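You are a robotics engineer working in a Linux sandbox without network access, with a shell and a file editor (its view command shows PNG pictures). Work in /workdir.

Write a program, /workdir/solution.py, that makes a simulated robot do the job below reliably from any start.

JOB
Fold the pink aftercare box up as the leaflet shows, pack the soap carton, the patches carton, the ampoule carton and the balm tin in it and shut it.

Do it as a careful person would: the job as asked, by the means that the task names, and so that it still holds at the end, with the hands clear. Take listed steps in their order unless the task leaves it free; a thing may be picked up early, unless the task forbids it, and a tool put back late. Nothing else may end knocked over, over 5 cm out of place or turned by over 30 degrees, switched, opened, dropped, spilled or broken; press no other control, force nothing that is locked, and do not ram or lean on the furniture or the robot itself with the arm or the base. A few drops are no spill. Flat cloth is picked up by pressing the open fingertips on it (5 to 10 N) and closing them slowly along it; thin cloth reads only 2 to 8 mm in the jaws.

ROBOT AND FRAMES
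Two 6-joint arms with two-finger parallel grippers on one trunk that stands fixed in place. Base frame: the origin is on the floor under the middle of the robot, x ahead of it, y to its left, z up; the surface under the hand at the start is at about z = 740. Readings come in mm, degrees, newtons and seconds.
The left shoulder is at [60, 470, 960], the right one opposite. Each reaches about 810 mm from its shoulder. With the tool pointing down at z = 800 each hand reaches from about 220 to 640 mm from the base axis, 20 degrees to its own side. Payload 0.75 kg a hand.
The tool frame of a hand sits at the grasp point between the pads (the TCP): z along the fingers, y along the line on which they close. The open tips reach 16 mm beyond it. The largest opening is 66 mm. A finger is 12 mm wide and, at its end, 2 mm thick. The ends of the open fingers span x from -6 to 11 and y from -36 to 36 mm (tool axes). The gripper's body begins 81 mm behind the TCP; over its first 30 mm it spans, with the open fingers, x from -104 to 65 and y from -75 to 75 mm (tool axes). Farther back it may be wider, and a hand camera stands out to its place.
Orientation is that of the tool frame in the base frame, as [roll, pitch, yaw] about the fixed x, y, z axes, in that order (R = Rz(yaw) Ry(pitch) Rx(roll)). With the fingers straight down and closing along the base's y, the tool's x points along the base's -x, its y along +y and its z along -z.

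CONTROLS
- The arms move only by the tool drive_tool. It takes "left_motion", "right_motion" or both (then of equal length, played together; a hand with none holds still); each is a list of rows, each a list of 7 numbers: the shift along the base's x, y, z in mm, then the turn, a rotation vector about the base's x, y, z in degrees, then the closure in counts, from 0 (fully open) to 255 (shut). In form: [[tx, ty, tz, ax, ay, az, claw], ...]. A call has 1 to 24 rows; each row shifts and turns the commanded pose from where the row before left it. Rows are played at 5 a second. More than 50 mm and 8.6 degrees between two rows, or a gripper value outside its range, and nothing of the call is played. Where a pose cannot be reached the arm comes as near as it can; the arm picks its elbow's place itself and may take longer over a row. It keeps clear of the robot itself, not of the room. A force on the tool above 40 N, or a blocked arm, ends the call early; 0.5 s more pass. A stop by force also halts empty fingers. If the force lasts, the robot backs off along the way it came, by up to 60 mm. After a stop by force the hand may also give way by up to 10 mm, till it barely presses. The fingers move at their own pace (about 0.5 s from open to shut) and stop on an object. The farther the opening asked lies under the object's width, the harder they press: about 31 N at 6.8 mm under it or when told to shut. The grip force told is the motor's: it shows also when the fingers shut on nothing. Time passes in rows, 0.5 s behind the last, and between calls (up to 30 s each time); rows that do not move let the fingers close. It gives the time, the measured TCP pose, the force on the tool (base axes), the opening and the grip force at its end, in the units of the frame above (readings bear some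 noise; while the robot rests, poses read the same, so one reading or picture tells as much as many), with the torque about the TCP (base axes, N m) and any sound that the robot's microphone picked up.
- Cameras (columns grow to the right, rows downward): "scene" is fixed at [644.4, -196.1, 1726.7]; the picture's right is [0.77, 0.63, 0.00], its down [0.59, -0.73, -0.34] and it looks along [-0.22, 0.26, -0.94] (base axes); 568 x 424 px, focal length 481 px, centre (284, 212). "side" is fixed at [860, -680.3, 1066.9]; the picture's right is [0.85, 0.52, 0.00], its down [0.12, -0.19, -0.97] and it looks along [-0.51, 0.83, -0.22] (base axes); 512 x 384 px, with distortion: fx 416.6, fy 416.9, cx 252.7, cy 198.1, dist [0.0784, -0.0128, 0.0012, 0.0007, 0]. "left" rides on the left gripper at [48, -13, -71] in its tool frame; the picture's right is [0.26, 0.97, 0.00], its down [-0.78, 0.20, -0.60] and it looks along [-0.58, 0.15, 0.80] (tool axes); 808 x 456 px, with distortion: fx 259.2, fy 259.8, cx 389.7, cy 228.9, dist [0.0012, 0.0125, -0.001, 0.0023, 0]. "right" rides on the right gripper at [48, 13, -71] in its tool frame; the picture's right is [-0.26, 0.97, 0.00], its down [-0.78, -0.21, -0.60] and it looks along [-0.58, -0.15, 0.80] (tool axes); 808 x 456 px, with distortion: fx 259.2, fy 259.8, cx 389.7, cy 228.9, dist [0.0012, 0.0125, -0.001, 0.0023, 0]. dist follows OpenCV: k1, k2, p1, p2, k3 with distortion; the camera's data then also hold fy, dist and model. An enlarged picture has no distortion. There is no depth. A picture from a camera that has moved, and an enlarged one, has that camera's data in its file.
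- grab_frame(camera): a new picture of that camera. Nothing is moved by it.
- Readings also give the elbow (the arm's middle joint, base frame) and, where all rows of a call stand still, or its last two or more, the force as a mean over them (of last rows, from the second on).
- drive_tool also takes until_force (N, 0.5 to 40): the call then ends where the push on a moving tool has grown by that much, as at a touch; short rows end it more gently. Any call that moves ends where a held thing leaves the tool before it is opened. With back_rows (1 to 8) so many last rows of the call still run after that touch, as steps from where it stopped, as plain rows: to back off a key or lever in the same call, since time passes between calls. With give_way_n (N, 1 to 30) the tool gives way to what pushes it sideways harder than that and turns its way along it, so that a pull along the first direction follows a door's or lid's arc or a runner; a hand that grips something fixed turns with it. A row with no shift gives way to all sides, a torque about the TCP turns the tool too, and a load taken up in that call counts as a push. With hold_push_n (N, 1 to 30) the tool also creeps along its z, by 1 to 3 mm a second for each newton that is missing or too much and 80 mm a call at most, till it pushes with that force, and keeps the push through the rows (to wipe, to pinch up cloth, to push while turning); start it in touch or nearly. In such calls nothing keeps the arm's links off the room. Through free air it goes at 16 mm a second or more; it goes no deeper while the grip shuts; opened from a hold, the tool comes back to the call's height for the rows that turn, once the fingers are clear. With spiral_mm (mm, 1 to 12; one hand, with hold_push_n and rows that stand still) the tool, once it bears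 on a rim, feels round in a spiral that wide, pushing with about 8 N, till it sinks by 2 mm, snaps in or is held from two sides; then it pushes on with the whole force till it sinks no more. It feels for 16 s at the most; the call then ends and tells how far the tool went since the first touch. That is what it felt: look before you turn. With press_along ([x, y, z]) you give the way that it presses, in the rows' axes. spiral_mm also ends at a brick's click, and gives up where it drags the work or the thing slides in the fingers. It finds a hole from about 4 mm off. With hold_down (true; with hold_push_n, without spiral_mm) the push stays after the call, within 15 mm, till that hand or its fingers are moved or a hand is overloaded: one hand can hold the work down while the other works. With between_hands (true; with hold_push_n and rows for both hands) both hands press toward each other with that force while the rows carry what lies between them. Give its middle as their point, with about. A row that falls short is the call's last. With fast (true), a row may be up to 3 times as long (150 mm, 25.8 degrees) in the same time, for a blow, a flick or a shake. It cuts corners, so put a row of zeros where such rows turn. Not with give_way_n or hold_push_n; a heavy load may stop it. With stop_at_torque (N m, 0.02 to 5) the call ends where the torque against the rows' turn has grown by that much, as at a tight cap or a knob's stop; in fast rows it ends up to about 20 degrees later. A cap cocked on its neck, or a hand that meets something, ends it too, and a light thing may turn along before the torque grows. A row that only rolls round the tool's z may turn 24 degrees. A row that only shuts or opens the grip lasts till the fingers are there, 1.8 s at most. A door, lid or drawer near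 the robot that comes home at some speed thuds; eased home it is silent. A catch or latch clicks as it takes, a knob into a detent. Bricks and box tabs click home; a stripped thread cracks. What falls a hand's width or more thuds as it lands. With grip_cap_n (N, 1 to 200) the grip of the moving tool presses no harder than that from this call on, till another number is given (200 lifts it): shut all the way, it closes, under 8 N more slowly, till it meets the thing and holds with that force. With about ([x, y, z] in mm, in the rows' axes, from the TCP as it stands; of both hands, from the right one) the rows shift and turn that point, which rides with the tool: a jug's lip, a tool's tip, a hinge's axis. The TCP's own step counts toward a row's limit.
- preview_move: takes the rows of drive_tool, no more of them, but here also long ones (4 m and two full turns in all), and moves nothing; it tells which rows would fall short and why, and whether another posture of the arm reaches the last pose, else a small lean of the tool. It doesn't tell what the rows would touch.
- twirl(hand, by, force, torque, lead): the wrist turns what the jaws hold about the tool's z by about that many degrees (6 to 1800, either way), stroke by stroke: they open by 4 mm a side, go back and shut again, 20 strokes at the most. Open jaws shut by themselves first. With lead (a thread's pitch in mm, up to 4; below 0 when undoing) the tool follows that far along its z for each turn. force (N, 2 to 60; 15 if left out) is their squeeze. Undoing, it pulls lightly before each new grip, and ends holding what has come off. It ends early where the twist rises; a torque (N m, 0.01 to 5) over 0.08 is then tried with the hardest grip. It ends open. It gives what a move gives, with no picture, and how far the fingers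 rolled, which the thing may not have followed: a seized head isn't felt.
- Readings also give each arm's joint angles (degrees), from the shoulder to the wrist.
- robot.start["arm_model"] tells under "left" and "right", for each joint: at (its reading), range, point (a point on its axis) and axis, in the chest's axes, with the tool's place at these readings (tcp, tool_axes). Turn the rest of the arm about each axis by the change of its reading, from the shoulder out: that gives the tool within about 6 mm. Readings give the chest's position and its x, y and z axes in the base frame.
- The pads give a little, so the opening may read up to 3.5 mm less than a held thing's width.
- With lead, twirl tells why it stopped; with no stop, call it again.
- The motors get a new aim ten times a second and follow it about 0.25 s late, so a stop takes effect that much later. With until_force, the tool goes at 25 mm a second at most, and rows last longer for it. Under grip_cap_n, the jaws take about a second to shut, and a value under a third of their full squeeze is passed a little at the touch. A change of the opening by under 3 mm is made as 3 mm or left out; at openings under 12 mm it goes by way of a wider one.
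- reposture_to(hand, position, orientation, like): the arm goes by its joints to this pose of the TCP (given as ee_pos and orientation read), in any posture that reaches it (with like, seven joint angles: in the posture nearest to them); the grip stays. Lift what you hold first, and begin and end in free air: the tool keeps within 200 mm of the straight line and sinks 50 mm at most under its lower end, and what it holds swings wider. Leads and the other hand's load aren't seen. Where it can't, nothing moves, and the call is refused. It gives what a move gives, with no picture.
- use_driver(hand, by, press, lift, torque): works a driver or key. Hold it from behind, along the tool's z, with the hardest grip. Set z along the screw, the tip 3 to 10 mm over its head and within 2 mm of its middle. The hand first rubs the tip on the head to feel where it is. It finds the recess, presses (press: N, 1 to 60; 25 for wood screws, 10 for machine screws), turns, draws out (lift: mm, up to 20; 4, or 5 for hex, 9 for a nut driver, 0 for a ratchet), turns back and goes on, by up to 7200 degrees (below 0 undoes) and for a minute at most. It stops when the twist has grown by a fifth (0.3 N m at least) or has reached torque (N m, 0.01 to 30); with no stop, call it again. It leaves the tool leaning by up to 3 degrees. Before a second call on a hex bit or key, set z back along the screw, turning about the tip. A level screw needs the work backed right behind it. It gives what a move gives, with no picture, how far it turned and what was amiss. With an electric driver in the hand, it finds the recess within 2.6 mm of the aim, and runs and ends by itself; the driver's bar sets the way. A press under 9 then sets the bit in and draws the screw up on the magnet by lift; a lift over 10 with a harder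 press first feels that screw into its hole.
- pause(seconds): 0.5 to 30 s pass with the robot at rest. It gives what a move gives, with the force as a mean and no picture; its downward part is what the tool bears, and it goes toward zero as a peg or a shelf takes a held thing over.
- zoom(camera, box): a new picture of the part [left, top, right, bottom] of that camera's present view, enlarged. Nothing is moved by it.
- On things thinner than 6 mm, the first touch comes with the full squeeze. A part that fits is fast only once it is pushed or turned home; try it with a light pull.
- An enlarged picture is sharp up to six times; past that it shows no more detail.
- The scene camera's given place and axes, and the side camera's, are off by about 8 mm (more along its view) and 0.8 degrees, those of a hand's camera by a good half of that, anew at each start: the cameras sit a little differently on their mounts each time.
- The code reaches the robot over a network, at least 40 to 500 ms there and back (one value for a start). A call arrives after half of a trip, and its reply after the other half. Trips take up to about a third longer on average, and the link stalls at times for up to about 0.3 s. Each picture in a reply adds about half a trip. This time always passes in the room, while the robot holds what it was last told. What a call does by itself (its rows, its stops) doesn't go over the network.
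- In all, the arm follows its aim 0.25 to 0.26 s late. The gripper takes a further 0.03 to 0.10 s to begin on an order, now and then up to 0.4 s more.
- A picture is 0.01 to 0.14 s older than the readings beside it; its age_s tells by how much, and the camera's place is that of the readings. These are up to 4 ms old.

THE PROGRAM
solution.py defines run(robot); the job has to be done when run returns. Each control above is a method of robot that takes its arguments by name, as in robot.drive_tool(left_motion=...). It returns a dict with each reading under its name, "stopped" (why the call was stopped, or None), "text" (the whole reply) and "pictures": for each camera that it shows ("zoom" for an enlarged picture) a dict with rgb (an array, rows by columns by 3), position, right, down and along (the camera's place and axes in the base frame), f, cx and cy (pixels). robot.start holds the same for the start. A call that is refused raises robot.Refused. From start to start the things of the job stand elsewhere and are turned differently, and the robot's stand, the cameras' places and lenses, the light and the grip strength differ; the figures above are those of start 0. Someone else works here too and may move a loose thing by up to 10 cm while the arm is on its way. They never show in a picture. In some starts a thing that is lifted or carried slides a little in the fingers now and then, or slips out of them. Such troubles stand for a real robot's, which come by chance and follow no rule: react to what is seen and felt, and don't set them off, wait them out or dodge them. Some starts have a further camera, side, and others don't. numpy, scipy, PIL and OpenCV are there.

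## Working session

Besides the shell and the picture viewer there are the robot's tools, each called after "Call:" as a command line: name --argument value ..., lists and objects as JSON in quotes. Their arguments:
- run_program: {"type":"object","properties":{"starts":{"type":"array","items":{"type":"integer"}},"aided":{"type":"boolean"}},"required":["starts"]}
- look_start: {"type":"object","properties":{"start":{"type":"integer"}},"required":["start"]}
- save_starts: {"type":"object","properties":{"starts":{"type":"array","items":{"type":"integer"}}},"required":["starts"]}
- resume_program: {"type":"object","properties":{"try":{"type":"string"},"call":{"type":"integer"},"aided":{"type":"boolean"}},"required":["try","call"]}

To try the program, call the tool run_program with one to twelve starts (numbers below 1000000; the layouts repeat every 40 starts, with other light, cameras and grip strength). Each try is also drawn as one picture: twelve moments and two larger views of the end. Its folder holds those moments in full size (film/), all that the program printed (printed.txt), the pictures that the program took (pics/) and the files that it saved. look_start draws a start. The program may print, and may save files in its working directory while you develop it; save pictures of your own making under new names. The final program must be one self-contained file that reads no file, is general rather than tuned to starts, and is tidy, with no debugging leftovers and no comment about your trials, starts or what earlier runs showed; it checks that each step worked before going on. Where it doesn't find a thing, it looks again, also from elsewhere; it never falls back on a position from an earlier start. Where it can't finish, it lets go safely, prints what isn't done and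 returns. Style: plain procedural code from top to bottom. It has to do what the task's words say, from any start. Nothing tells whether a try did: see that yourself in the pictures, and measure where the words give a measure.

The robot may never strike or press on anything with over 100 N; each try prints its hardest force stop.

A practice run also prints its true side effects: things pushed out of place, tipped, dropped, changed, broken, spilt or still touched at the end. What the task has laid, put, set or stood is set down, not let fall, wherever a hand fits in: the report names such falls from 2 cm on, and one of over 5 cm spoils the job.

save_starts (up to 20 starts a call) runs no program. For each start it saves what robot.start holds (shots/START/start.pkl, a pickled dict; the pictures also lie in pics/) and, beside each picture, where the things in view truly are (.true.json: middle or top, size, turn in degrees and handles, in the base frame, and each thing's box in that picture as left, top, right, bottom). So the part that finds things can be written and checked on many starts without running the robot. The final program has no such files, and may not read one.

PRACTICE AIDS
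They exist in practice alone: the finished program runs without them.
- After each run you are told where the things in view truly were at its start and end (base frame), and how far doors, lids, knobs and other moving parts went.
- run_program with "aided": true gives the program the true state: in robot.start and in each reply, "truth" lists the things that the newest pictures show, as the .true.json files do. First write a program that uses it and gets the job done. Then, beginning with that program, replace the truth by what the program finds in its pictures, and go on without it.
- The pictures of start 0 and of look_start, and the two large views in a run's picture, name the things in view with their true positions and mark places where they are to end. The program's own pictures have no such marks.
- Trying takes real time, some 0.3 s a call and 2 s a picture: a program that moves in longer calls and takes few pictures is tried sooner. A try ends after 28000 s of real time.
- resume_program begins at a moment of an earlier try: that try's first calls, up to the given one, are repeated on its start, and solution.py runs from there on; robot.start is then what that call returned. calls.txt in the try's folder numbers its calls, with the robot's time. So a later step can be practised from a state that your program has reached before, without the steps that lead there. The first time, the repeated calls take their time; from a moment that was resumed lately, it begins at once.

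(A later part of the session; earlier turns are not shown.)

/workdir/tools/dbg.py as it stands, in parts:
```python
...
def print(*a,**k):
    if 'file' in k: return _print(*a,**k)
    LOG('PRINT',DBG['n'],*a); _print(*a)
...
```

```bash
cd /workdir && cat prog/f_front.py prog/g_back.py prog/j_shut.py prog/z_run.py
```

```text
# ---------------------------------------------------------------- the ears

EARS_PLACE = (383, 114, -30)   # where the box lies while its front ears are folded
FRONT_PLACE = (370, 99, -30)   # and while its front wall is

# For each ear: its corner of the box, the hand that folds it, how that hand leans inward along x
# and along y (at the start and at the end), the height of its tip and how far it bends the ear.
EARS = {'right front ear': ((1, -1), 'right', (4, -14), (8, 20), 13, 132),
        'left front ear': ((-1, -1), 'right', (-9, -14), (3, 20), 15, 132),
        'left back ear': ((-1, 1), 'left', (4, -14), (8, 33), 12, 138),
        'right back ear': ((1, 1), 'left', (4, -14), (8, 33), 12, 138)}


def ear_pose(name, angle, push=0, up=0):
    """The outer finger lies against the ear, low down and near its end. It rises, which keeps the ear off the floor."""
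    (sx, sy), _, x_leans, y_leans, height, _ = EARS[name]
    z = lean(-sx * np.interp(angle, (60, 130), x_leans), -sy * np.interp(angle, (0, 70), y_leans))
    along = np.array([-sx * sind(angle), sy * cosd(angle), 0])
    normal = np.array([sx * cosd(angle), sy * sind(angle), 0])
    bulk = np.array([(side * (5 + 0.32 * back), -sx * y, -back) for back in (0, 30) for side in (-1, 1)
                     for y in (0.1 * back, 2 + 0.47 * back)]) @ tool_axes(z, (0, -1, 0)).T
    height += np.interp(angle, (0, 70), (0, 6))
    tip = np.array([sx * 88.5, sy * 63.3, height + up]) + 45 * along + (1.2 - (bulk @ normal).min()) * normal
    return pose(tip, z, (0, -1, 0), 30, -sx, -push * normal)


def fold_ear(name):
    """Swings an ear in till it stays across the box."""
    (sx, sy), hand, _, _, _, goal = EARS[name]
    for _ in range(4):
        approach(hand, lambda: pose((sx * 55, sy * 65 - 25, 125), lean(0, -sy * 8), (0, -1, 0), OPEN), around(name, 50))
        angle = state['angles'][name]
        if angle > 70:
            return
        start = np.clip(angle - 15, -18, 50)
        go(**{hand: [ear_pose(name, start, up=70), ear_pose(name, start)]})
        go(40, **{hand: [ear_pose(name, now, np.interp(now - angle, (0, 20, 70), (0, 1, 2)))
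                         for now in np.linspace(angle, goal, 9)]})
        wait(5)
        go(60, **{hand: [ear_pose(name, now) for now in (110, 90, 70, 55)] + [ear_pose(name, 55, up=70)]})
        resync(hand)
        state['angles'][name] = 70.0
    raise Trouble(f'the {name} does not stay in')


def pin(spot, z):
    """The left hand holds the floor down at this spot."""
    def at(up, press=0, width=0):
        return pose((*spot, CARD + 2 + up), z, (0, -1, 0), width, push=-press * UP)

    before = state['box']
    approach('left', lambda: at(110, width=OPEN))
    if box_shift(before) > 20:
        raise Trouble('the box has been moved')
    go(left=[at(95)] * 5 + [at(12)])
    go(25, left=[at(0), at(0, 16)])


def unpin():
    go(left=arms['left']['aim']._replace(load=np.zeros(6)))
    rise('left', 95)


def fold_front_ears():
    arrange(*EARS_PLACE, 10)
    pin((-5, 45), lean(10, -22))
    fold_ear('right front ear')
    fold_ear('left front ear')
    park('right')
    unpin()


# ---------------------------------------------------------------- the front wall

GRIP_X = np.array([33.0, 0, 0])   # the right hand works on the front wall to the right of its middle
FRONT = ('front wall', 'wall top', 'inner wall')


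def slope(angle):
    """The direction that rises from the box's y axis by this angle."""
    return np.array([0, cosd(angle), sind(angle)])


def wall_point(wall, r):
    return GRIP_X + (0, -66.5, 1.2) + r * slope(180 - wall)


def front_point(wall, total, r):
    """The point on the inner wall's outer face, r from its crease; total is the sum of the three creases."""
    top = np.interp(total - wall, (60, 120, 170), (8, 22, 55))
    return wall_point(wall, 51.2) + 6.8 * slope(180 - wall - top) + r * slope(180 - total) + 1.2 * slope(270 - total)


def front_angles():
    return state['angles']['front wall'], sum(state['angles'][name] for name in FRONT)


def front_stage(creases, sides=76, ears=80):
    return dict(zip(FRONT, creases)) | {'left side': sides, 'right side': sides, 'left front ear': ears, 'right front ear': ears}


# how the front may stand before it is rolled in, or after it has sprung back
ROLLED_IN = front_stage((90, 84, 96), 89, 89)
FRONT_STAGES = [front_stage((wall, top, inner)) for wall in (0, 14, 27, 40, 52)
                for top, inner in ((2, 20), (4, 42), (6, 62), (25, 65), (45, 65), (50, 10))] + [
    front_stage((65, 55, 65)), front_stage((78, 75, 90), 85, 85), ROLLED_IN]


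def look_at_front():
    approach('right', lambda: pose((15, -115, 135), lean(0, 12), (-1, 0, 0), OPEN), FRONT_STAGES)
    return front_angles()


def wall_pose(height, down=0, width=9, squeeze=0, least=5):
    """The right hand's fingers stand on either side of the doubled front wall, as upright as its reach allows."""
    tip = GRIP_X + (0, -63, height)
    distance = np.linalg.norm((in_base(state['box'], tip) - SHOULDER['right'])[:2])
    tilt = max(least, np.interp(distance, (587, 642), (2, 17)))
    return pose(tip, lean(0, tilt), (-1, 0, 0), width, push=-down * UP, squeeze=squeeze)


def slanting_pose(tip, tilt, width, finger, push=(0, 0, 0), back=0):
    """The right hand's fingers point toward the lid, and a little to the left, which avoids the wrist's singularity."""
    aside = np.interp(tilt, (12, 32), (0, 25))
    z = cosd(aside) * lean(0, tilt) - (sind(aside), 0, 0)
    return pose(tip - back * z, z, (-1, 0, 0), width, finger, push)


def lift_front():
    """The near finger bears on the hook close to its crease, and lifts the front wall off the table by friction."""
    def at(wall, off=0, back=0, inward=0, lift=0):
        push = inward * slope(-wall) + lift * slope(90 - wall)
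        return slanting_pose(front_point(wall, wall + hook, 4) - (0, off, 0), 50, OPEN, -1, push, back)

    hook = fold_of('inner wall')
    travel('right', at(0, 8, 130))
    go(right=at(0, 8, 30))
    go(40, right=[at(0, 8), at(0), at(0, inward=7)])
    go(40, right=[at(wall, inward=inward, lift=2) for wall, inward in ((8, 7), (18, 7), (30, 5), (42, 4), (56, 3))])
    wait(3)
    go(60, right=[at(40), at(28, 4), at(20, 12, 10), at(20, 12, 130)])
    state['angles']['front wall'] = 28.0


def roll_front():
    """The near finger raises the front wall and backs it, while the far one rolls the inner wall in over the ears.

    The wall has to stand before the hook touches the ears, or the hook drags them inward and jams on them.
    """
    def raising(wall, width=OPEN, back=0):
        push = np.interp(wall, (25, 90), (0, 4)) * (back == 0)
        return slanting_pose(wall_point(wall, 45) + 1.2 * slope(270 - wall), 57, width, -1, push * slope(90 - wall), back)

    def rolling(total, wall=85):
        tilt = np.interp(total, (140, 162, 195, 210, 255), (56, 40, 14, 4, 2))
        tip = front_point(wall, total, np.interp(total, (140, 200), (39, 36))) + slope(270 - total)
        width = ((tip - wall_point(wall, 0)) @ slope(90 - wall) + 1.2) / cosd(90 - wall - tilt)
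        push = (0, 2, -np.interp(total, (145, 225), (0, 7)))
        return slanting_pose(tip, tilt, width, 1, push)._replace(squeeze=SHUT * (total > 215))

    start = front_angles()[0] - 10
    travel('right', raising(start, back=130))
    go(right=raising(start, back=22))
    go(50, right=[raising(wall) for wall in np.linspace(start, 84, 8)])
    go(35, cap=12, right=[raising(84, 52)] * 3)
    if reading('right', 'gripper_width') > 57:
        raise Trouble('the far finger has caught on the edge of the inner wall')
    bear_down('right', [rolling(total) for total in (162, 180, 195, 210, 225, 240, 255)], 35)
    go(30, right=[wall_pose(np.clip(tip_now('right')[2], 5, 15), 4, squeeze=SHUT, least=2)] * 8)
    if not 4 < reading('right', 'gripper_width') < 22:
        raise Trouble('the doubled wall is not in the hand')


def ridge_pose(y, height, press=0):
    return pose((-72, y, height), lean(21, -13), (-0.6, -0.8, 0), push=-press * UP)


def land_on_ridge(hand, at, y):
    """Sets the shut tips on the doubled wall at this y, by the poses at(). Returns the aim that brought them there."""
    aim = y + 1
    for _ in range(3):
        go(60, **{hand: at(aim, 68)})
        go(25, **{hand: [at(aim, 56), at(aim, 54, 5)]})
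        miss = tip_now(hand)[1] - y
        if abs(miss) < 2:
            break
        aim -= 0.8 * miss
    return aim


def press_tabs_home(clicks):
    """While the right hand pinches the doubled wall, the left presses on its ridge till this many clicks are heard.

    The hard pinch brings the tabs over their slots; they click home as it eases.
    """
    aside, pinch = pose((-120, 0, 115), lean(21, -10), (0, -1, 0)), arms['right']['aim']
    unpin()
    go(left=[aside, aside._replace(width=OPEN)])
    state['angles'].update(ROLLED_IN)
    look('left')
    go(left=[aside, ridge_pose(-60, 90)])
    for y, press in ((-61.5, 24), (-59.5, 27), (-63.5, 28), (-60.5, 28), (-58.5, 28), (-62.5, 28)):
        aim = land_on_ridge('left', ridge_pose, y)
        if tip_now('left')[2] < 48:
            continue
        go(30, cap=200, right=[pinch] * 10)
        go(25, left=[ridge_pose(aim, 54, share * press) for share in (0.4, 0.6, 0.8, 1) for _ in range(2)])
        go(30, cap=5, right=[pinch] * 3)
        wait(3)
        if state['clicks'] >= clicks:
            break
    go(30, right=[pinch._replace(width=40, load=np.zeros(6), squeeze=0)] * 2)
    wait(4)
    go(left=[ridge_pose(aim, 56), ridge_pose(aim, 90), aside])
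    rise('right', 90)


def crease_front():
    """Bends the inner wall to a hook."""
    park('right')
    fold_flat('inner wall', 54, lambda: arrange(*EARS_PLACE, 26), 0.5)


def fold_front():
    """Raises the front wall, and rolls the hook in till its tabs hold."""
    for _ in range(4):
        wall, total = front_angles()
        if wall > 80 and total > 240:
            return
        if wall < 12 and total - wall < 42:
            crease_front()
        arrange(*FRONT_PLACE, 12)
        pin((-22, 55), lean(10, -25))
        wall, total = look_at_front()
        if wall < 12 and total - wall < 42:
            unpin()
            continue
        if wall < 18:
            lift_front()
            if look_at_front()[0] < 18:
                unpin()
                continue
        clicks = state['clicks'] + 2
        roll_front()
        press_tabs_home(clicks)
        look_at_front()
    raise Trouble('the front wall does not hold')


# ---------------------------------------------------------------- the back wall and the lid

BACK_PLACE = (361, 96, -18)   # where the box lies while its back is folded
HOLD = 15                     # the height at which the right hand holds the front wall


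def hold_front():
    """The right hand takes the box by its doubled front wall."""
    approach('right', lambda: wall_pose(130, width=OPEN))
    go(right=wall_pose(80, width=30))
    go(60, right=wall_pose(HOLD, width=30))
    go(30, cap=14, right=[wall_pose(HOLD, squeeze=SHUT)] * 5)
    if not 4 < reading('right', 'gripper_width') < 13:
        raise Trouble('the front wall is not in the hand')


def carry(x, y, yaw, down=2):
    """Slides the held box to this place, and holds it down there with that force."""
    go(30, right=wall_pose(HOLD, 2, squeeze=SHUT))
    state['box'] = flat_frame(x, y, yaw)
    go(40, right=[wall_pose(HOLD, 2, squeeze=SHUT), wall_pose(HOLD, down, squeeze=SHUT)])


def let_front_go():
    go(30, right=wall_pose(HOLD, 2, squeeze=SHUT))
    go(60, right=[wall_pose(HOLD, width=30)] * 4 + [wall_pose(85, width=30)])
    resync('right')


def shift_box(x, y, yaw, leeway):
    """Moves the box, once its front wall stands, unless it lies about here already."""
    if box_shift(flat_frame(x, y, yaw)) > leeway:
        park('left')
        hold_front()
        carry(x, y, yaw)
        let_front_go()
        park('right')


def fold_back_ears():
    park('left')
    hold_front()
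    carry(*BACK_PLACE, 12)
    fold_ear('left back ear')
    fold_ear('right back ear')
    park('left')
    let_front_go()
    park('right')


def fold_wings():
    for name in ('right wing', 'left wing'):
        fold_flat(name, 90, lambda: shift_box(*BACK_PLACE, 18), 5)


def fold_flap():
    """The flap is creased only part of the way: its spring against the front wall keeps the lid shut."""
    fold_flat('flap', 52, lambda: shift_box(*BACK_PLACE, 28))


def lid_point(wall, total, r, out=0):
    """The point r along the lid and that far off its middle plane, on the outside."""
    return np.array([0, 66.5, 1.2]) + 51 * slope(wall) + r * slope(total) + out * slope(total - 90)


def lid_angles():
    return state['angles']['back wall'], state['angles']['back wall'] + state['angles']['lid']


# how the lid may stand: on its way up, sprung open again, or shut
SHUT_LID = {'back wall': 88, 'lid': 94, 'flap': 85}
LID_STAGES = [{'back wall': wall, 'lid': lid} for wall, lid in (
    (0, 0), (12, 0), (24, 0), (36, 0), (48, 0), (20, 15), (35, 20), (50, 15), (50, 30))] + [
    {'back wall': 51, 'lid': 50, 'flap': flap} for flap in (30, 45, 60)] + [SHUT_LID]


def look_at_lid(still=False):
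    approach('left', lambda: pose((-40, 110, 250), lean(15, -5), (-1, 0, 0), OPEN), LID_STAGES + around('flap', 10), still)


def lift_lid():
    """The left hand lifts the lid by its flap, so far that it stays off the table."""
    def at(total, width, out=0, squeeze=0):
        way = 0.87 * total + state['angles']['flap']
        tip = lid_point(0.58 * total, total, 123.2) + (24 + out) * slope(way)
        return pose(tip, -slope(way - 0.1 * total), (-1, 0, 0), width, squeeze=squeeze)

    start = lid_angles()[1]
    travel('left', at(start, 30, 70))
    go(60, left=at(start, 30))
    go(30, cap=15, left=[at(start, 3, squeeze=SHUT)] * 2)
    go(60, left=[at(total, 3, squeeze=SHUT) for total in np.linspace(start, 72, 8)])
    wait(5)
    go(60, left=[at(total, 3, squeeze=SHUT) for total in np.linspace(72, 35, 4)])
    go(60, left=[at(35, 30)] * 4 + [at(35, 30, 60)])
    resync('left')
    state['angles'].update({'back wall': 24.0, 'lid': 4.0})


def push_lid_up():
    """The shut fingers of the left hand get under the lid, and push it up till the back wall stands."""
    wall, start = lid_angles()

    def at(total, push=0, off=(0, 0, 0)):
        tilt = np.clip(113 - total, 22, 48)
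        out = 1.2 + max(0, 38 * np.tan(np.radians(108 - tilt - total))) * (total < 100)
        across = slope(-tilt)
        tip = lid_point(np.interp(total, (start, 104), (wall, 88)), total, 85, out)
        tip += 5 * across * np.sign(across @ slope(total - 90))
        return pose(tip + off, lean(0, -tilt), (0, -1, 0), push=push * slope(total + 90))

    behind = 45 * slope(max(start, 35) - 15) + (0, 15, 0)
    rise('left', 220)
    travel('left', at(start, off=behind + 110 * UP))
    go(left=[at(start, off=behind - 5 * UP), at(start, off=8 * slope(start - 90))])
    go(50, left=[at(total, 1.5) for total in np.linspace(start, 104, 8)])
    wait(2)
    go(60, left=[at(total) for total in (90, 75, 60, 50)] + [at(50, off=(0, 55, 20)), at(50, off=(0, 55, 120))])
    resync('left')
    state['angles'].update({'back wall': 48.0, 'lid': 4.0})


def raise_back():
    """Folds the back wall up, which springs back half way, and slides the box to where it is packed."""
    park('left')
    hold_front()
    carry(*BACK_PLACE, 12)
    for _ in range(6):
        look_at_lid()
        total = lid_angles()[1]
        if total > 38:
            park('left')
            carry(*PACKING_PLACE)
            return let_front_go()
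        if total < 19:
            lift_lid()
        else:
            push_lid_up()
    raise Trouble('the back wall does not come up')


# ---------------------------------------------------------------- shutting the lid

SHUTTING_PLACE = (350, 55, -42)
AJAR = 143.0   # the sum of the back wall's and the lid's angles at which the right hand takes over


def corner_pose(total, wall=90, push=0, off=(0, 0, 0), width=OPEN):
    """The left hand's front finger lies on the lid, and its rear one comes to stand behind the back wall."""
    tilt = np.interp(total, (50, 100, AJAR), (40, 46, 48))
    r = np.interp(total, (85, 105, 120), (85, 60, 44))
    out = 2.5 + max(0, (123 - r) * np.tan(np.radians(115 - tilt - total))) * (total < 100)
    return pose(lid_point(wall, total, r, out) + off, lean(0, -tilt), (-1, 0, 0), width, -1, push * slope(total + 90))


def front_pose(y, z):
    return pose((0, y, z), lean(0, 30), (0, -1, 0), 24)


def tuck_pose(total, flap, push=0, off=(0, 0, 0)):
    """The right hand's near fingertip lies on the flap, and its far one on the lid or just over it."""
    inward = slope(total + flap + 90)
    tip = lid_point(90, total, 123.2) + 22 * slope(total + flap) - 1.2 * inward
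    return pose(tip + off, lean(0, max(3, total - 149)), (-1, 0, 0), 44, -1, push * inward)


def press_pose(total, push=0, up=0):
    """The right hand's far fingertip lies on the lid, and its near one is in front of the box."""
    return pose(lid_point(90, total, 82, 1.2) + up * UP, lean(0, 3), (-1, 0, 0), OPEN, 1, -push * UP)


def swing_lid_over():
    """The right hand keeps the box from sliding while the left pushes the lid over, and holds it there."""
    wall, start = lid_angles()
    rise('left', 220)
    travel('left', corner_pose(start, wall, off=(0, 32, 100), width=46))
    travel('right', front_pose(-95, 100))
    go(right=front_pose(-90, 34))
    go(30, right=front_pose(-73, 34))
    go(left=[corner_pose(start, wall, off=off, width=46) for off in ((0, 32, 5), 8 * slope(start - 90))])
    go(50, cap=30, left=[corner_pose(total, np.interp(total, (start, max(start + 1, 110), 130), (wall, 84, 90)),
                                     np.interp(total, (90, 110), (1.5, 3)), width=np.interp(total, (60, 90), (46, OPEN)))
                         for total in (start, 60, 70, 80, 90, 100, 110, 120, 130, AJAR) if total >= start])
    go(30, left=[corner_pose(AJAR, push=2, width=55)] * 3)
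    if np.linalg.norm(off_aim('left')) > 11:
        raise Trouble('the lid meets resistance')


def tuck_flap():
    """The right hand bends the flap, guides it in behind the front wall and presses the lid home."""
    flap = state['angles']['flap']
    go(right=[front_pose(-115, 50), front_pose(-125, 150), tuck_pose(AJAR, flap, off=(0, -20, 45)),
              tuck_pose(AJAR, flap, off=(0, 3, 25))])
    go(40, cap=30, right=[tuck_pose(AJAR, now, max(0, now - flap) / 9) for now in np.linspace(flap, 100, 5)])
    bear_down('right', [tuck_pose(total, now, 6) for total, now in ((149, 107), (154, 112), (159, 112), (163, 109), (167, 105))],
              40, 5)
    go(40, right=[press_pose(167, 2)] + [press_pose(total, 3) for total in (172, 177)] + [press_pose(182, 6)])
    wait(4)
    go(30, right=[press_pose(180), press_pose(180, up=20)], left=corner_pose(AJAR, off=(0, 20, 20)))
    go(right=press_pose(180, up=90), left=corner_pose(AJAR, off=(0, 60, 130)))
    state['angles'].update(SHUT_LID)


def settle_front():
    """The right hand presses the doubled front wall down once more, now that the flap leans on it."""
    def at(y, height, press=0):
        return pose((0, y, height), lean(0, -8), (0, -1, 0), push=-press * UP)

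    state['angles'].update(SHUT_LID)
    approach('right', lambda: front_pose(-110, 130)._replace(width=OPEN))
    travel('right', at(-62, 100))
    aim = land_on_ridge('right', at, -62)
    go(25, right=at(aim, 54, 20))
    wait(4)
    go(60, right=[at(aim, 56), at(aim, 110)])
    park('right')


def shut_lid():
    for _ in range(3):
        park('left')
        shift_box(*SHUTTING_PLACE, 15)
        approach('right', lambda: front_pose(-110, 130)._replace(width=OPEN), around('flap', 20))
        park('right')
        look_at_lid(still=True)
        if lid_angles()[1] < 130:
            swing_lid_over()
            tuck_flap()
            park('right')
            look_at_lid()
        if lid_angles()[1] > 172:
            park('left')
            settle_front()
            look_at_lid()
        if lid_angles()[1] > 172:
            return park('left')
    raise Trouble('the lid does not stay shut')


# ---------------------------------------------------------------- the job

TRIES = 4
STEPS = [('find the blank', calibrate),
         ('fold the left side up', fold_left_side),
         ('fold the right side up', fold_right_side),
         ('fold the front ears in', fold_front_ears),
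         ('crease the inner wall', crease_front),
         ('roll the front wall in', fold_front),
         ('fold the back ears in', fold_back_ears),
         ('crease the wings', fold_wings),
         ('crease the flap', fold_flap),
         ('fold the back wall up', raise_back),
         ('find the items', find_items),
         *[(f'pack the {name}', partial(pack, name)) for name in ITEMS],
         ('shut the lid', shut_lid)]


def let_go():
    """Eases off both hands, puts a held item back where it was taken, and lifts the hands clear of the box."""
    for hand in HANDS:
        take_stock(hand)
    go(40, **{hand: [arms[hand]['aim']] * 3 for hand in HANDS})
    name = arms['right']['holds']
    if name:
        rise('right', 90)
        travel('right', grip_pose(name, state['items'][name], 80))
        set_down(state['items'][name])
    for hand in ('right', 'left'):
        here = arms[hand]['aim']
        here = here._replace(width=min(OPEN, here.width + 20))
        go(40, **{hand: [here] * 5 + [here._replace(p=here.p - 55 * here.R[:, 2])]})
        rise(hand, 130)


def attempt(name, step):
    """Does one step; after trouble it lets go, finds the box anew and tries again."""
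    for tries in range(TRIES):
        try:
            if tries and state['calibrated']:
                park('right')
                find_box('left', state['guesses'])
                park('left')
            step()
            return True
        except (Trouble, state['robot'].Refused) as trouble:
            print(f'Could not {name}: {trouble}')
            try:
                let_go()
            except (Trouble, state['robot'].Refused):
                pass
    return False


def run(robot):
    start_up(robot)
    for number, (name, step) in enumerate(STEPS):
        if not attempt(name, step):
            print('Not done:', '; '.join(name for name, _ in STEPS[number:]))
            return
```

```bash
cd /workdir && cat tools/step.sh tools/tr.sh; tools/step.sh 081_start37 5 | cut -c1-220 | head -60
```

```text
#!/bin/bash
# step.sh run K [regex] : log lines of step K for all starts of that run (run may be 069 or 069_start10)
for d in /workdir/runs/$1*; do echo "== $(basename $d)"; awk -v k="$2" '/^STEP/{p=($2==k)} p' $d/log.txt | grep -E "${3:-.}" | sed -E 's/\.0([],])/\1/g; s/, /,/g; s/ (lfe90|rfe90|ls89|rs89)//g' | cut -c1-${W:-170}; done
#!/bin/bash
# tr.sh run from to [regex]
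awk -v a=$2 -v b=$3 '$1>=a && $1<=b' /workdir/runs/$1/trace.txt | grep -E "${4:-.}" | sed -E 's/\.0([],])/\1/g; s/, /,/g; s/  / /g' | cut -c1-${W:-200}
== 081_start37
STEP 5 roll the front wall in call 434 t 1052
 look 437 slide_blank l   100/1.00/1.5 [372,115,-32] err [-11,-2,-0] nudge 0.1 
   slide_blank 442 ->  
 look 445 arrange l   105/1.00/1.4 [368,102,-31] err [-12,-3,-0] nudge 0.0 wt=7(1)
 look 449 pin l   160/1.00/0.8 [368,101,-31] err [-12,-4,-0] nudge 0.1 
 look 454 fold_front r   147/0.92/1.3 [381,106,-30] err [-0,2,1] nudge 0.1 ls=75(74) rs=77(76) lfe=77(77) rfe=79(78) fw=-2(nan) wt=1(nan) iw=56(54)
   ~ lift_front 460 iw54 rfe78 fw53 ls74 rs76 lfe77 [385,106,-29,1]
 look 464 fold_front r  direct 130/0.96/1.2 [383,108,-28] err [-2,2,1] nudge 0.0 ls=76(74) rs=75(76) lfe=77(77) rfe=79(78) fw=29(nan) wt=8(1) iw=45(54)
   roll_front 478 ->  
 look 483 press_tabs_home l   199/0.91/1.0 [373,103,-29] err [-12,-0,0] nudge 0.8 wt=84(61) iw=96(119)
   land_on_ridge 490 left -61.5 -> -64.7 
   land_on_ridge 494 left -59.5 -> -63.2 
   ~ press_tabs_home 499 fw90 iw119 wt60 ls88 rs88 [383,103,-29,0]
   land_on_ridge 501 left -63.5 -> -62.5 
   ~ press_tabs_home 506 fw90 iw119 wt61 ls88 rs88 [382,104,-29,0]
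   land_on_ridge 512 left -60.5 -> -64.2 
   land_on_ridge 516 left -58.5 -> -61.7 
   land_on_ridge 522 left -62.5 -> -67.5 
   ~ press_tabs_home 525 rfe89 iw94 fw87 lfe89 wt47 ls87 rs87 [380,97,-29,0]
   press_tabs_home 527 2 ->  
 look 530 fold_front r   87/0.70/1.8 [376,95,-27] err [-14,-15,1] nudge 0.4 ls=85(81) rs=83(82) lfe=85(80) rfe=85(81) fw=71(52) wt=74(36) iw=90(71)
 look 533 pin l   163/0.98/0.8 [377,108,-29] err [-13,-2,-1] nudge 0.1 fw=71(52) wt=74(36) iw=90(71)
 look 538 fold_front r   95/0.90/1.8 [386,105,-27] err [-6,-4,1] nudge 0.2 ls=76(81) rs=83(82) lfe=80(nan) rfe=80(nan) fw=58(51) wt=54(36) iw=64(71)
   roll_front 551 ->  
 look 556 press_tabs_home l FAILED wide 215/0.99/0.4 [386,105,-27] err [-3,0,2] nudge 0.1 wt=84(61) iw=96(119)
   land_on_ridge 561 left -61.5 -> -64.4 
   land_on_ridge 565 left -59.5 -> -63.0 
   land_on_ridge 571 left -63.5 -> -67.2 
   land_on_ridge 575 left -60.5 -> -63.9 
   land_on_ridge 579 left -58.5 -> -62.8 
   land_on_ridge 583 left -62.5 -> -65.6 
   ~ press_tabs_home 586 rfe89 iw92 fw86 lfe89 wt47 ls88 rs88 [384,95,-28,0]
   press_tabs_home 588 2 ->  
 look 591 fold_front r  direct 117/0.97/1.6 [386,109,-27] err [-3,3,0] nudge 0.1 ls=76(81) rs=81(82) lfe=80(80) rfe=80(81) fw=50(52) wt=40(36) iw=64(71)
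 look 594 slide_blank l   101/1.00/1.4 [378,103,-28] err [-11,-3,-1] nudge 0.0 iw=64(71)
   slide_blank 599 ->  
 look 602 arrange l   104/1.00/1.4 [372,98,-30] err [-12,-2,-1] nudge 0.0 ls=76(81) iw=64(71)
 look 606 pin l   155/0.99/0.9 [375,93,-30] err [-9,-7,-1] nudge 0.2 iw=64(71)
 look 611 fold_front r   99/0.94/2.4 [382,99,-29] err [-2,-0,0] nudge 0.2 ls=76(81) rs=81(82) lfe=80(nan) rfe=80(nan) fw=47(46) wt=44(36) iw=64(71)
   roll_front 623 ->  
 look 628 press_tabs_home l   208/0.96/0.5 [372,93,-29] err [-13,-5,1] nudge 0.9 wt=84(61) iw=96(118)
   land_on_ridge 631 left -61.5 -> -60.5 
   ~ press_tabs_home 636 iw112 fw90 wt68 ls88 rs88 [384,98,-29,2]
   land_on_ridge 642 left -59.5 -> -61.0 
   ~ press_tabs_home 647 iw113 fw90 wt67 ls88 rs88 [383,97,-29,0]
   land_on_ridge 651 left -63.5 -> -64.4 
   ~ press_tabs_home 656 iw104 fw90 wt77 [381,98,-29,2]
   land_on_ridge 662 left -60.5 -> -65.6 
   land_on_ridge 668 left -58.5 -> -63.6 
   land_on_ridge 674 left -62.5 -> -66.1 
   ~ press_tabs_home 679 iw104 fw90 wt77 ls88 [379,98,-29,0]
   ~ press_tabs_home 682 iw104 fw90 wt74 ls88 rs88 [379,98,-29,0]
   press_tabs_home 684 2 ->  
 look 687 fold_front r   108/0.96/1.8 [373,95,-27] err [-1,3,1] nudge 0.1 ls=89(88) rs=89(88) lfe=89(90) rfe=89(90) fw=91(90) wt=84(74) iw=96(105)
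```

```bash
cd /workdir && W=260 tools/tr.sh 081_start37 470 530
```

```text
470 bear_down r [33.8,-48.5,57.9] off [0.8,3.3,6.1] F [-1,-8,7] w 42.9/43 g 0.5
471 bear_down r [33.8,-49.8,53.9] off [0.7,2,2.2] F [2,2,9] w 43.3/43 g 2.3
472 bear_down r [33.4,-47.6,51.4] off [0.4,4.5,4.5] F [-0,-4,9] w 39.2/39 g 4.9
473 bear_down r [33.4,-48.8,49.5] off [0.4,3.4,2.6] F [2,10,12] w 39.2/39 g 2.8
474 bear_down r [33.3,-51.1,40.3] off [0.4,2.4,-1] F [0,-5,10] w 35.5/35 g 2.6
475 bear_down r [33.4,-52.1,34.9] off [0.3,3.2,1.6] F [1,9,13] w 30.3/30 g 8.5
476 bear_down r [33.4,-54.3,29.1] off [0.4,3.7,2.3] F [-0,-0,17] w 26.3/23 g 7.3
477 bear_down r [32.7,-62.2,13] off [-0.3,-0.3,-9.1] F [0,1,7] w 15.5/15 g 4.8
478 roll_front r [31.1,-64.3,8.9] off [-1.8,-1.1,-4.1] F [0,15,-1] w 8.9/9 g 17.4
479 unpin l [-25.2,41.3,7.7] off [3.5,-1.4,3.1] F [0,0,-1] w 0.4/0 g 0.0
480 rise l [-26.8,43.3,93] off [2,0.4,-2] F [-1,0,-4] w 0.0/0 g 0.1
481 press_tabs_home l [-121,1.8,114.6] off [-1,1.9,-0.4] F [6,-2,-2] w 65.9/66 g 0.1
482 look l [-120.8,1.8,114.7] off [-0.9,1.8,-0.3] F [5,-2,-2] w 65.9/66 g 0.1 r [32.2,-66,8.7] off [-0.8,-2.7,-4.3] F [0,-1,-1] w 8.5/9 g 16.2
484 press_tabs_home l [-72.5,-59.3,85.8] off [-0.5,0.8,-4.2] F [-5,3,-0] w 0.0/0 g 0.1
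485 land_on_ridge l [-72.7,-60.4,63.7] off [-0.6,0.1,-4.2] F [1,-1,3] w 0.0/0 g 0.1
486 land_on_ridge l [-75.3,-56.9,45.1] off [-3.1,3.4,-8.7] F [2,0,4] w 0.0/0 g 0.2
487 land_on_ridge l [-70.4,-63.1,67.8] off [1.6,1.1,-0.1] F [-1,2,-4] w 0.0/0 g 0.1
488 land_on_ridge l [-70.4,-64.6,55.5] off [1.5,-0.4,1.5] F [-1,1,14] w 0.0/0 g 0.2
489 land_on_ridge l [-71.1,-61.4,67.9] off [1,0.4,-0.1] F [-1,-0,-4] w 0.0/0 g 0.1
490 land_on_ridge l [-74.9,-57.7,45.4] off [-2.7,3.8,-8.5] F [1,-1,4] w 0.0/0 g 0.0
491 land_on_ridge l [-71.7,-57.5,67.1] off [0.4,1,-0.9] F [-1,-2,-4] w 0.0/0 g 0.1
492 land_on_ridge l [-75.3,-53.6,45.1] off [-3.1,4.7,-8.8] F [1,-0,5] w 0.0/0 g 0.0
493 land_on_ridge l [-70.5,-62.1,66.5] off [1.6,1.1,-1.5] F [-1,0,-4] w 0.0/0 g 0.1
494 land_on_ridge l [-70.7,-61.2,53.2] off [1.2,2,-0.8] F [1,1,10] w 0.4/0 g 1.2
495 press_tabs_home r [38.3,-56.3,8.7] off [-1,-3,-4.3] F [-0,-0,0] w 8.5/9 g 15.8
496 press_tabs_home l [-76.8,-54.8,43.1] off [-4.4,8.1,-10.7] F [3,1,22] w 0.0/0 g 0.1
497 press_tabs_home r [38.1,-56.3,8.5] off [-1.3,-3,-4.5] F [-0,11,0] w 8.9/9 g 16.7
498 press_tabs_home l [-76.8,-54.7,42.9] off [-4.4,8.2,-10.9] F [3,0,22] w 0.0/0 g 0.1 r [38,-56,8.4] off [-1.3,-2.7,-4.6] F [-1,10,-0] w 8.9/9 g 17.6
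500 land_on_ridge l [-70.4,-61.1,67] off [1.6,1.4,-1] F [0,0,-4] w 0.0/0 g 0.1
501 land_on_ridge l [-69.9,-63.5,55.6] off [2,-1,1.6] F [-1,0,13] w 0.0/0 g 0.1
502 press_tabs_home r [37,-55.5,8.6] off [-2.4,-2.3,-4.4] F [-0,7,-2] w 8.5/9 g 16.7
503 press_tabs_home l [-77.2,-53.1,41.5] off [-4.8,9,-12.3] F [5,-0,22] w 0.0/0 g 25.3
504 press_tabs_home r [36.8,-55.4,8.2] off [-2.5,-2.1,-4.7] F [-0,12,-0] w 9.6/9 g 7.2
505 press_tabs_home l [-77.2,-53.1,41.5] off [-4.8,9.1,-12.3] F [5,-1,22] w 0.0/0 g 24.7 r [36.8,-55.1,8.3] off [-2.5,-1.9,-4.7] F [-1,12,-0] w 9.6/9 g 7.5
507 land_on_ridge l [-69.9,-57.2,68.3] off [2.1,2.3,0.3] F [1,1,-3] w 0.0/0 g 24.9
508 land_on_ridge l [-75.4,-53,44.3] off [-3.2,6.3,-9.6] F [1,-1,3] w 0.0/0 g 24.9
509 land_on_ridge l [-70.4,-64.5,67.1] off [1.5,0.9,-0.9] F [0,1,-5] w 0.0/0 g 24.6
510 land_on_ridge l [-71.2,-67.4,55.3] off [0.6,-1.8,1.3] F [-0,0,16] w 0.0/0 g 24.9
511 land_on_ridge l [-71.8,-58.6,66.9] off [0.3,1.4,-1.1] F [3,-4,-4] w 0.0/0 g 25.2
512 land_on_ridge l [-76.4,-55.2,43.8] off [-4.1,4.6,-10.1] F [2,-2,3] w 0.0/0 g 25.4
513 land_on_ridge l [-69.7,-56.7,67.9] off [2.3,0.8,-0.1] F [-2,-0,-4] w 0.0/0 g 25.3
514 land_on_ridge l [-75.9,-53.2,44.1] off [-3.6,4.2,-9.8] F [0,-1,2] w 0.0/0 g 25.1
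515 land_on_ridge l [-69.8,-59.7,67.2] off [2.3,2.1,-0.8] F [-0,1,-4] w 0.0/0 g 25.6
516 land_on_ridge l [-74.5,-57.9,45.6] off [-2.2,3.7,-8.3] F [1,1,2] w 0.0/0 g 24.9
517 land_on_ridge l [-70.4,-60.3,67] off [1.5,1.2,-1] F [-1,1,-4] w 0.0/0 g 24.8
518 land_on_ridge l [-76.2,-57.1,43.6] off [-3.9,4.2,-10.3] F [1,-1,2] w 0.0/0 g 24.8
519 land_on_ridge l [-70.8,-64.5,66.6] off [1.2,1.3,-1.4] F [1,-0,-3] w 0.0/0 g 24.6
520 land_on_ridge l [-70.2,-66.1,55.4] off [1.6,-0.2,1.4] F [-2,1,15] w 0.0/0 g 24.9
521 land_on_ridge l [-71.8,-62.2,67] off [0.2,0.7,-0.9] F [-1,1,-5] w 0.0/0 g 25.3
522 land_on_ridge l [-75.7,-56.8,43.4] off [-3.4,6,-10.5] F [0,1,4] w 0.0/0 g 24.7
523 press_tabs_home r [39.8,-48.5,15.8] off [0.4,4.4,2.8] F [-0,12,1] w 40.3/40 g 1.3
524 press_tabs_home l [-76.7,-56,42.5] off [-4.3,6.7,-11.3] F [-0,1,3] w 0.0/0 g 25.2 r [39.8,-48.5,15.8] off [0.4,4.4,2.8] F [-0,12,0] w 40.3/40 g 1.2
526 press_tabs_home l [-113.1,10.1,112.6] off [1.3,2,-2.4] F [5,-2,-3] w 0.0/0 g 25.4
527 rise r [40,-52.4,91.6] off [0.7,0.7,-0.4] F [-1,1,-4] w 40.0/40 g 0.0
528 travel r [15.1,-115.2,135.5] off [0.1,-0.3,0.5] F [1,10,-1] w 65.9/66 g 0.0
529 look l [-113.6,10.2,112.6] off [0.7,2.1,-2.4] F [5,-1,-2] w 0.0/0 g 25.2 r [15,-115.4,135.6] off [0.1,-0.5,0.6] F [-1,7,-1] w 65.9/66 g 0.0
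```

```bash
cd /workdir && cat tools/dbg.py; ls runs/081_start37 runs/081_start37/pics | head -30
```

```text
# ---- dev harness
import pickle,sys,base64,zlib
DBG=dict(n=0,truth=[],looks=[]); FIRST,LAST,BLOB=0,99,{}; WATCH=True
SHORT={n:''.join(w[0] for w in n.split()) for n in NAMES[1:]}; SHORT.update(lid='lid',flap='fl')
def LOG(*a): print(*a,file=open('log.txt','a'))
def r1(v,k=1): return str(np.round(np.asarray(v,float),k).tolist()).replace(' ','').replace('.0,',',').replace('.0]',']')
def truth_of(T):
    out={}
    for t in T or []:
        n=t['name'].replace('pink aftercare box ','').replace('lid wing','wing').replace('lid flap','flap')
        if 'now' in t and n in SHORT: out[n]=t['now']
        elif t['name']=='pink aftercare box': out['box']=t
        elif t['name'].endswith(('carton','tin','board')): out[t['name'].split()[0]]=t
    return out
class Spy:
    def __init__(s,r): s.r=r; s.start=r.start; s.Refused=r.Refused
    def __getattr__(s,k):
        def f(**kw):
            DBG['n']+=1
            try: z=getattr(s.r,k)(**kw)
            except s.Refused as e: LOG('  REFUSED',DBG['n'],str(e)[:150]); raise
            if z.get('pictures'):
                DBG['truth']=truth_of(z.get('truth')); DBG['pic']=DBG['n']
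                if 'heard' in z.get('text',''): LOG('  HEARD in picture',DBG['n'])
            else:
                o=[l[:130] for l in z.get('text','').split('\n') if l and not l.startswith(('clock','left_','right_','chest','truth','left joints','right joints')) and 'left the tool' not in l]
                o=[l for l in o if not l.startswith('stops so far')]
                if o: LOG('  TEXT',DBG['n'],o[:2])
                if 'box' in state and 'aim' in arms.get('right',{}):
                    state['readings']=z; f=sys._getframe(1)
                    while f.f_code.co_name in('go','play','wait','set_command','resync','go'): f=f.f_back
                    hs=[h for h in HANDS if h+'_motion' in kw] or HANDS
                    for h in hs:
                        if k=='drive_tool' and not z['stopped'] and np.linalg.norm(chain(arms[h]['model'],arms[h]['command'])[0]-arms[h]['sent'][0])<.01: pickle.dump(dict(n=DBG['n'],hand=h,fn=f.f_code.co_name,adrift=arms[h]['adrift'],command=arms[h]['command'],way=arms[h]['way'],load=arms[h]['aim'].load,read=read_joints(h),holds=arms[h]['holds']),open('servo.pkl','ab'))
                    _print(DBG['n'],f.f_code.co_name,'STOP'*bool(z['stopped']),*[f"{h[0]} {r1(tip_now(h))} off {r1((chain(arms[h]['model'],true_joints(h))[0]-arms[h]['aim'].p)@state['box'][0])} F {r1(reading(h,'wrist_force')@state['box'][0],0)} w {reading(h,'gripper_width')}/{arms[h]['aim'].width:.0f} g {reading(h,'grip_force')}" for h in hs],file=open('trace.txt','a'))
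            return z
        return f
def peek(tag='',zoom=None,size=150):
    """truth from the fixed cameras, and maybe a close side picture"""
    if not WATCH or DBG.get('dry'): return
    T={}
    for cam in ('side',) if 'side' in DBG['cams'] else ('scene',):
        sd=DBG['cams'][cam]; d=in_base(state['box'],np.array(zoom or (0,40,30),float))-sd['position']; D=d@sd['along']; u=sd['f']*(d@sd['right'])/D+sd['cx']; v=sd['f']*(d@sd['down'])/D+sd['cy']; w=(size if zoom else 260)*sd['f']/D
        state['robot'].zoom(camera=cam,box=[max(0,int(u-w)),max(0,int(v-w*.75)),min(sd['size'][1],int(u+w)),min(sd['size'][0],int(v+w*.75))]); T.update(DBG['truth'])
    b=T.get('box'); LOG('   ~',tag,DBG['n'],' '.join(f'{SHORT[k]}{v:.0f}' for k,v in T.items() if k in SHORT and abs(v)>2),b and r1(b['centre'][:2]+[b['yaw'],b['tilt']],0))
_see_box,_look,_hand_view=see_box,look,hand_view
def see_box(view,doubt,*a):
    fit=DBG['fit']=_see_box(view,doubt,*a); DBG['searches']+=1; return fit
def look(hand,doubt=(),still=False):
    rec=dict(hand=hand,doubt=doubt,box=state['box'],angles=dict(state['angles']),estimate=state['estimate'].copy(),mount=arms[hand]['mount'],model=arms[hand]['model'],calibrated=state['calibrated'],covariance=state['covariance'].copy(),still=still)
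    DBG['searches']=0; ok=_look(hand,doubt,still); fit=DBG['fit']; T=DBG['truth']; b=T.get('box')
    rec.update(n=DBG['pic'],truth=T,ok=ok,readings={k:v for k,v in state['readings'].items() if k.startswith(hand)}); DBG['looks'].append(rec); pickle.dump(DBG['looks'],open('looks.pkl','wb'))
    f=sys._getframe(1)
    while f.f_code.co_name in('approach','<genexpr>','<lambda>','wrapped','look_at_panel','look_at_front','look_at_lid'): f=f.f_back
    A=fit['angles']; show=[k for k in A if any(k in g for g in doubt) or abs(A[k]-T.get(k,A[k]))>5]
    if rec['calibrated'] or not ok: LOG(' look',DBG['pic'],f.f_code.co_name,hand[0],'' if ok else 'FAILED',['','','direct','wide'][DBG['searches']],f"{fit['found']}/{fit['share']:.2f}/{fit['sure']:.1f}",r1([*state['box'][1][:2],yaw_of(state['box'][0])],0),
        'err',b and r1([*(state['box'][1][:2]-b['centre'][:2]),yaw_of(state['box'][0])-b['yaw']],0),'nudge',r1(abs(state['estimate'][NUDGES[hand]]).max()),' '.join(f"{SHORT[k]}={A[k]:.0f}({T.get(k,np.nan):.0f})" for k in show))
    return ok
def logged(name,after=None):
    g=globals()[name]
    def wrapped(*a,**k):
        r=g(*a,**k); LOG('  ',name,DBG['n'],*[r1(x) if isinstance(x,float) else x for x in a if isinstance(x,(str,int,float))],'->',r1(r) if isinstance(r,float) else r if isinstance(r,(bool,int)) else '',after(*a) if after else ''); return r
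    globals()[name]=wrapped
_fit_item,_look_for=fit_item,look_for; DBG['items']=[]
def fit_item(view,name,near,span):
    r=_fit_item(view,name,near,span)
    if span>6: DBG['ifit']=r
    return r
def look_for(name,near,span,*o):
    before=dict(state['items']); ok=_look_for(name,near,span,*o); p,m,most,col=DBG['ifit']; T=DBG['truth']; t=T.get(name.split()[0]); f=sys._getframe(1)
    while f.f_code.co_name in('still_there','<genexpr>','wrapped'): f=f.f_back
    DBG['items'].append(dict(tag=f.f_code.co_name+' '+name,name=name,near=near,span=span,items=before,n=DBG['pic'],truth=T,box=state['box'],angles=dict(state['angles']),estimate=state['estimate'].copy(),mount=arms['right']['mount'],model=arms['right']['model'],readings={k:x for k,x in state['readings'].items() if k.startswith('right')})); pickle.dump(DBG['items'],open('items.pkl','wb'))
    LOG(' item',DBG['pic'],f.f_code.co_name,name[:4],'' if ok else 'FAILED',f'{m:.0f}/{most:.0f}/{col:.0f}','in box',r1((p[:3]-UP*ITEMS[name].size[2]/2-state['box'][1])@state['box'][0],0),'err',t and r1([*(p[:3]-t['centre']),(p[5]-t['yaw']+90)%180-90 if name!=TIN else 0],0),t and t['tilt'] or '')
    return ok
for n_ in ('pick_up','rake','move_aside','swing_lid_over','tuck_flap','shut_on_edge','catch_edge','bend_panel','slide_blank','roll_front','press_tabs_home','lift_lid','push_lid_up','land_on_ridge'): logged(n_)
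_wait=wait
def wait(s):
    _wait(s)
    if s>=2: peek(sys._getframe(1).f_code.co_name)
_print=print
def print(*a,**k):
    if 'file' in k: return _print(*a,**k)
    LOG('PRINT',DBG['n'],*a); _print(*a)
def mark(k):
    pickle.dump((k,DBG['n'],DBG['cams'],{a:b for a,b in state.items() if a not in('robot','readings')},{h:{a:(tuple(b) if a=='aim' else b) for a,b in arms[h].items()} for h in HANDS},{a:b for a,b in state['readings'].items() if a!='pictures'}),open(f'st_{k}.pkl','wb'))
def run(robot):
    robot=Spy(robot); first=FIRST
    if BLOB:
        first,DBG['n'],DBG['cams'],s,a,r=pickle.loads(zlib.decompress(base64.b64decode(BLOB[min(BLOB,key=lambda k:np.abs(np.array(k)-np.r_[robot.start['left_ee_pos'],robot.start['right_ee_pos']]).sum())]))); state.update({'guesses':(),**s},robot=robot,readings=r); arms.update(a)
        for h in HANDS: arms[h]['aim']=Pose(*arms[h]['aim']); arms[h].setdefault('last',(*arms[h]['sent'],0)); arms[h]['adrift']=True
    else:
        DBG['cams']={c:{**{k:v for k,v in p.items() if k!='rgb'},'size':p['rgb'].shape} for c,p in robot.start['pictures'].items()}; start_up(robot)
    for k,(name,step) in list(enumerate(STEPS))[first:LAST+1]:
        LOG('STEP',k,name,'call',DBG['n'],'t',round(state['readings']['clock'])); mark(k)
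        if not attempt(name,step): LOG('GAVE UP'); return
        if k==0: LOG('  offsets',r1(state['estimate'][:12]))
    LOG('END call',DBG['n'],'t',round(state['readings']['clock'])); mark(k+1); peek('end')
runs/081_start37:
calls.txt
film
film.png
log.txt
looks.pkl
pics
printed.txt
servo.pkl
solution.py
st_0.pkl
st_1.pkl
st_2.pkl
st_3.pkl
st_4.pkl
st_5.pkl
st_6.pkl
st_7.pkl
trace.txt

runs/081_start37/pics:
000_left.json
000_left.png
000_right.json
000_right.png
000_scene.json
000_scene.png
000_side.json
000_side.png
006_left.json
```

```bash
cd /workdir && for d in runs/081_start*; do echo "== $d"; grep -E "press_tabs_home l|land_on_ridge l" $d/trace.txt | awk '{print $1,$2,$4,$6,$8}' | grep -vE ",(6[3-9]|8[0-9]|9[0-9]|11[0-9])(\.[0-9])?\] \[" | sed 's/press_tabs_home/P/; s/land_on_ridge/L/' | awk '{printf "%s%s%s ", $2,$3,$5} END{print ""}' | cut -c1-700; grep -E "click" $d/log.txt | cut -c1-60 | tr '\n' ' '; echo; done
```

```text
== runs/081_start33

  TEXT 452 ['heard: click, click'] 
== runs/081_start34

  TEXT 372 ['heard: click, click'] 
== runs/081_start35

  TEXT 537 ['heard: click, click'] 
== runs/081_start36

  TEXT 620 ['heard: click, click'] 
== runs/081_start37


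== runs/081_start38

  TEXT 413 ['heard: click, click'] 
== runs/081_start39

  TEXT 530 ['heard: click, click'] 
== runs/081_start40

  TEXT 532 ['heard: click, click'] 
== runs/081_start42

  TEXT 436 ['heard: click, click'] 
== runs/081_start43

  TEXT 419 ['heard: click, click'] 
```

```bash
cd /workdir && cat > tools/ridge.py <<'E'
import sys,glob,re
for d in sorted(glob.glob('/workdir/runs/'+sys.argv[1]+'*')):
    out=[]
    for l in open(d+'/trace.txt'):
        m=re.match(r'(\d+) (press_tabs_home|land_on_ridge)\s+l (\S+) off (\S+) F (\S+)',l)
        if m and ' r [' not in l:
            p=eval(m[3]); 
            if p[2]<60: out.append(f"{m[2][0].upper()}{m[1]}({p[0]:.0f},{p[1]:.1f},{p[2]:.1f};{eval(m[5])[2]:.0f})")
    c=[l.split()[1] for l in open(d+'/log.txt') if 'click' in l]
    print(d[-7:],' '.join(out[:14]),'clicks',c)
E
python tools/ridge.py 081; python tools/ridge.py 074
```

```text
start33 L428(-73,-61.4,57.0;20) P430(-73,-60.5,56.5;32) L435(-72,-57.5,55.1;13) P437(-75,-51.1,46.3;28) L442(-72,-62.5,55.8;18) P444(-71,-61.5,55.4;31) L449(-72,-59.1,55.1;17) P451(-71,-58.4,54.7;29) clicks ['452']
start34 L357(-71,-60.7,57.2;18) P359(-70,-59.8,56.7;28) L364(-70,-58.9,56.5;16) P366(-70,-57.7,55.8;30) L371(-71,-63.2,54.8;14) P373(-71,-62.1,54.7;30) clicks ['372']
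start35 L532(-73,-59.0,56.6;18) L534(-72,-60.5,56.4;15) P536(-72,-60.5,56.2;32) clicks ['537']
start36 L615(-75,-59.3,57.6;16) L617(-73,-62.0,58.3;19) P619(-73,-61.2,57.8;29) clicks ['620']
start37 L486(-75,-56.9,45.1;4) L488(-70,-64.6,55.5;14) L490(-75,-57.7,45.4;4) L492(-75,-53.6,45.1;5) L494(-71,-61.2,53.2;10) P496(-77,-54.8,43.1;22) L501(-70,-63.5,55.6;13) P503(-77,-53.1,41.5;22) L508(-75,-53.0,44.3;3) L510(-71,-67.4,55.3;16) L512(-76,-55.2,43.8;3) L514(-76,-53.2,44.1;2) L516(-74,-57.9,45.6;2) L518(-76,-57.1,43.6;2) clicks []
start38 L381(-73,-61.8,57.4;20) P383(-73,-60.3,56.6;30) L388(-73,-59.2,56.8;16) P390(-73,-58.5,56.5;31) L395(-72,-64.3,56.2;14) P397(-72,-64.0,55.6;33) L402(-72,-60.7,55.7;14) P404(-72,-60.3,55.2;30) L409(-73,-58.9,55.6;15) P411(-73,-58.2,55.0;30) clicks ['413']
start39 L491(-75,-59.5,56.0;16) P493(-75,-59.7,55.4;30) L498(-74,-58.5,55.9;16) P500(-74,-58.0,55.4;28) L505(-73,-62.5,55.3;14) P507(-74,-61.9,54.5;29) L512(-73,-56.6,54.8;13) L514(-74,-63.8,54.8;13) L516(-73,-58.2,54.9;14) P518(-73,-58.5,54.4;30) L523(-74,-55.1,53.2;11) L525(-74,-60.5,54.5;14) L527(-74,-57.0,54.1;11) P529(-74,-56.5,53.5;28) clicks ['530']
start40 L397(-78,-57.2,45.4;2) L399(-79,-62.3,45.9;1) L401(-76,-53.6,45.9;3) L403(-78,-60.6,45.9;2) L405(-78,-61.1,45.9;2) L407(-77,-61.9,45.4;3) L409(-77,-57.0,46.2;2) L411(-78,-60.3,45.7;2) L413(-79,-54.7,45.8;4) L415(-78,-58.7,45.8;1) L417(-78,-58.9,46.0;2) L419(-79,-63.5,46.4;2) L455(-78,-59.8,46.4;5) L457(-78,-56.6,47.0;5) clicks ['532']
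start42 L433(-68,-59.9,56.8;15) P435(-68,-59.9,56.7;30) clicks ['436']
start43 L384(-71,-58.2,56.4;15) L386(-70,-61.9,56.6;18) P388(-70,-61.2,56.2;30) L393(-71,-58.3,56.4;15) P395(-71,-56.7,55.8;29) L400(-73,-62.0,55.8;15) P402(-73,-60.5,55.3;29) L407(-73,-58.5,55.7;14) P409(-73,-57.3,54.8;30) L414(-72,-56.4,55.0;11) L416(-71,-57.1,55.1;12) P418(-72,-56.1,54.7;30) clicks ['419']
start20 L367(-74,-60.5,55.8;20) P369(-74,-60.2,55.6;31) clicks ['370']
start21 L320(-71,-61.7,57.7;19) P322(-70,-61.0,57.6;32) L327(-71,-59.6,57.3;16) P329(-70,-59.1,56.9;32) L334(-70,-64.5,57.3;17) P336(-70,-64.1,57.1;28) clicks ['340']
start23 L378(-75,-60.3,57.4;19) P380(-75,-60.9,56.9;29) L385(-74,-57.5,56.4;18) P387(-74,-57.3,55.9;31) L392(-74,-63.5,56.8;19) P394(-75,-63.7,56.3;31) clicks ['398']
start24  clicks []
start25 L341(-72,-58.0,54.4;13) L343(-72,-60.9,54.8;13) P345(-72,-60.1,54.8;28) L350(-74,-53.9,52.1;12) L352(-72,-61.4,54.4;14) L354(-72,-54.8,52.2;10) P356(-72,-54.3,51.6;29) L361(-74,-61.6,53.6;14) P363(-73,-60.5,53.5;30) clicks ['365']
start26 L420(-74,-59.5,54.3;11) P422(-74,-60.1,54.2;25) L427(-74,-55.2,52.3;9) L429(-74,-60.4,54.4;14) P431(-74,-61.3,54.0;28) L436(-74,-61.8,54.3;12) P438(-74,-62.7,54.0;31) clicks ['442']
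start27 L393(-73,-59.7,56.3;16) P395(-73,-59.9,55.8;27) L400(-73,-58.2,55.6;17) P402(-73,-57.4,54.9;32) L407(-73,-63.9,56.0;16) P409(-74,-63.9,55.3;35) clicks ['413']
start28 L337(-73,-60.7,55.1;17) P339(-73,-60.1,54.7;31) L344(-74,-58.2,54.8;15) P346(-74,-57.7,54.7;32) L351(-74,-62.9,55.5;17) P353(-74,-62.5,55.2;33) L392(-75,-59.9,56.5;21) P394(-75,-59.1,55.9;33) L399(-74,-57.9,55.5;20) P401(-74,-56.7,55.1;32) L406(-74,-63.3,55.5;17) P408(-74,-62.4,55.5;37) clicks ['406']
start29 L386(-75,-60.5,54.9;11) P388(-75,-61.2,54.5;25) clicks ['390']
start30 L356(-72,-60.2,56.7;18) P358(-72,-59.9,56.3;30) clicks ['359']
start31 L345(-74,-61.7,56.7;18) P347(-75,-62.2,56.2;29) L352(-74,-59.4,56.4;15) P354(-75,-60.1,55.6;32) L359(-73,-64.2,56.8;16) P361(-74,-64.9,56.4;34) L400(-77,-63.0,57.4;20) P402(-76,-62.6,55.4;29) clicks ['402']
start32 L367(-74,-59.6,56.3;16) P369(-75,-60.5,55.9;28) clicks ['370']
```

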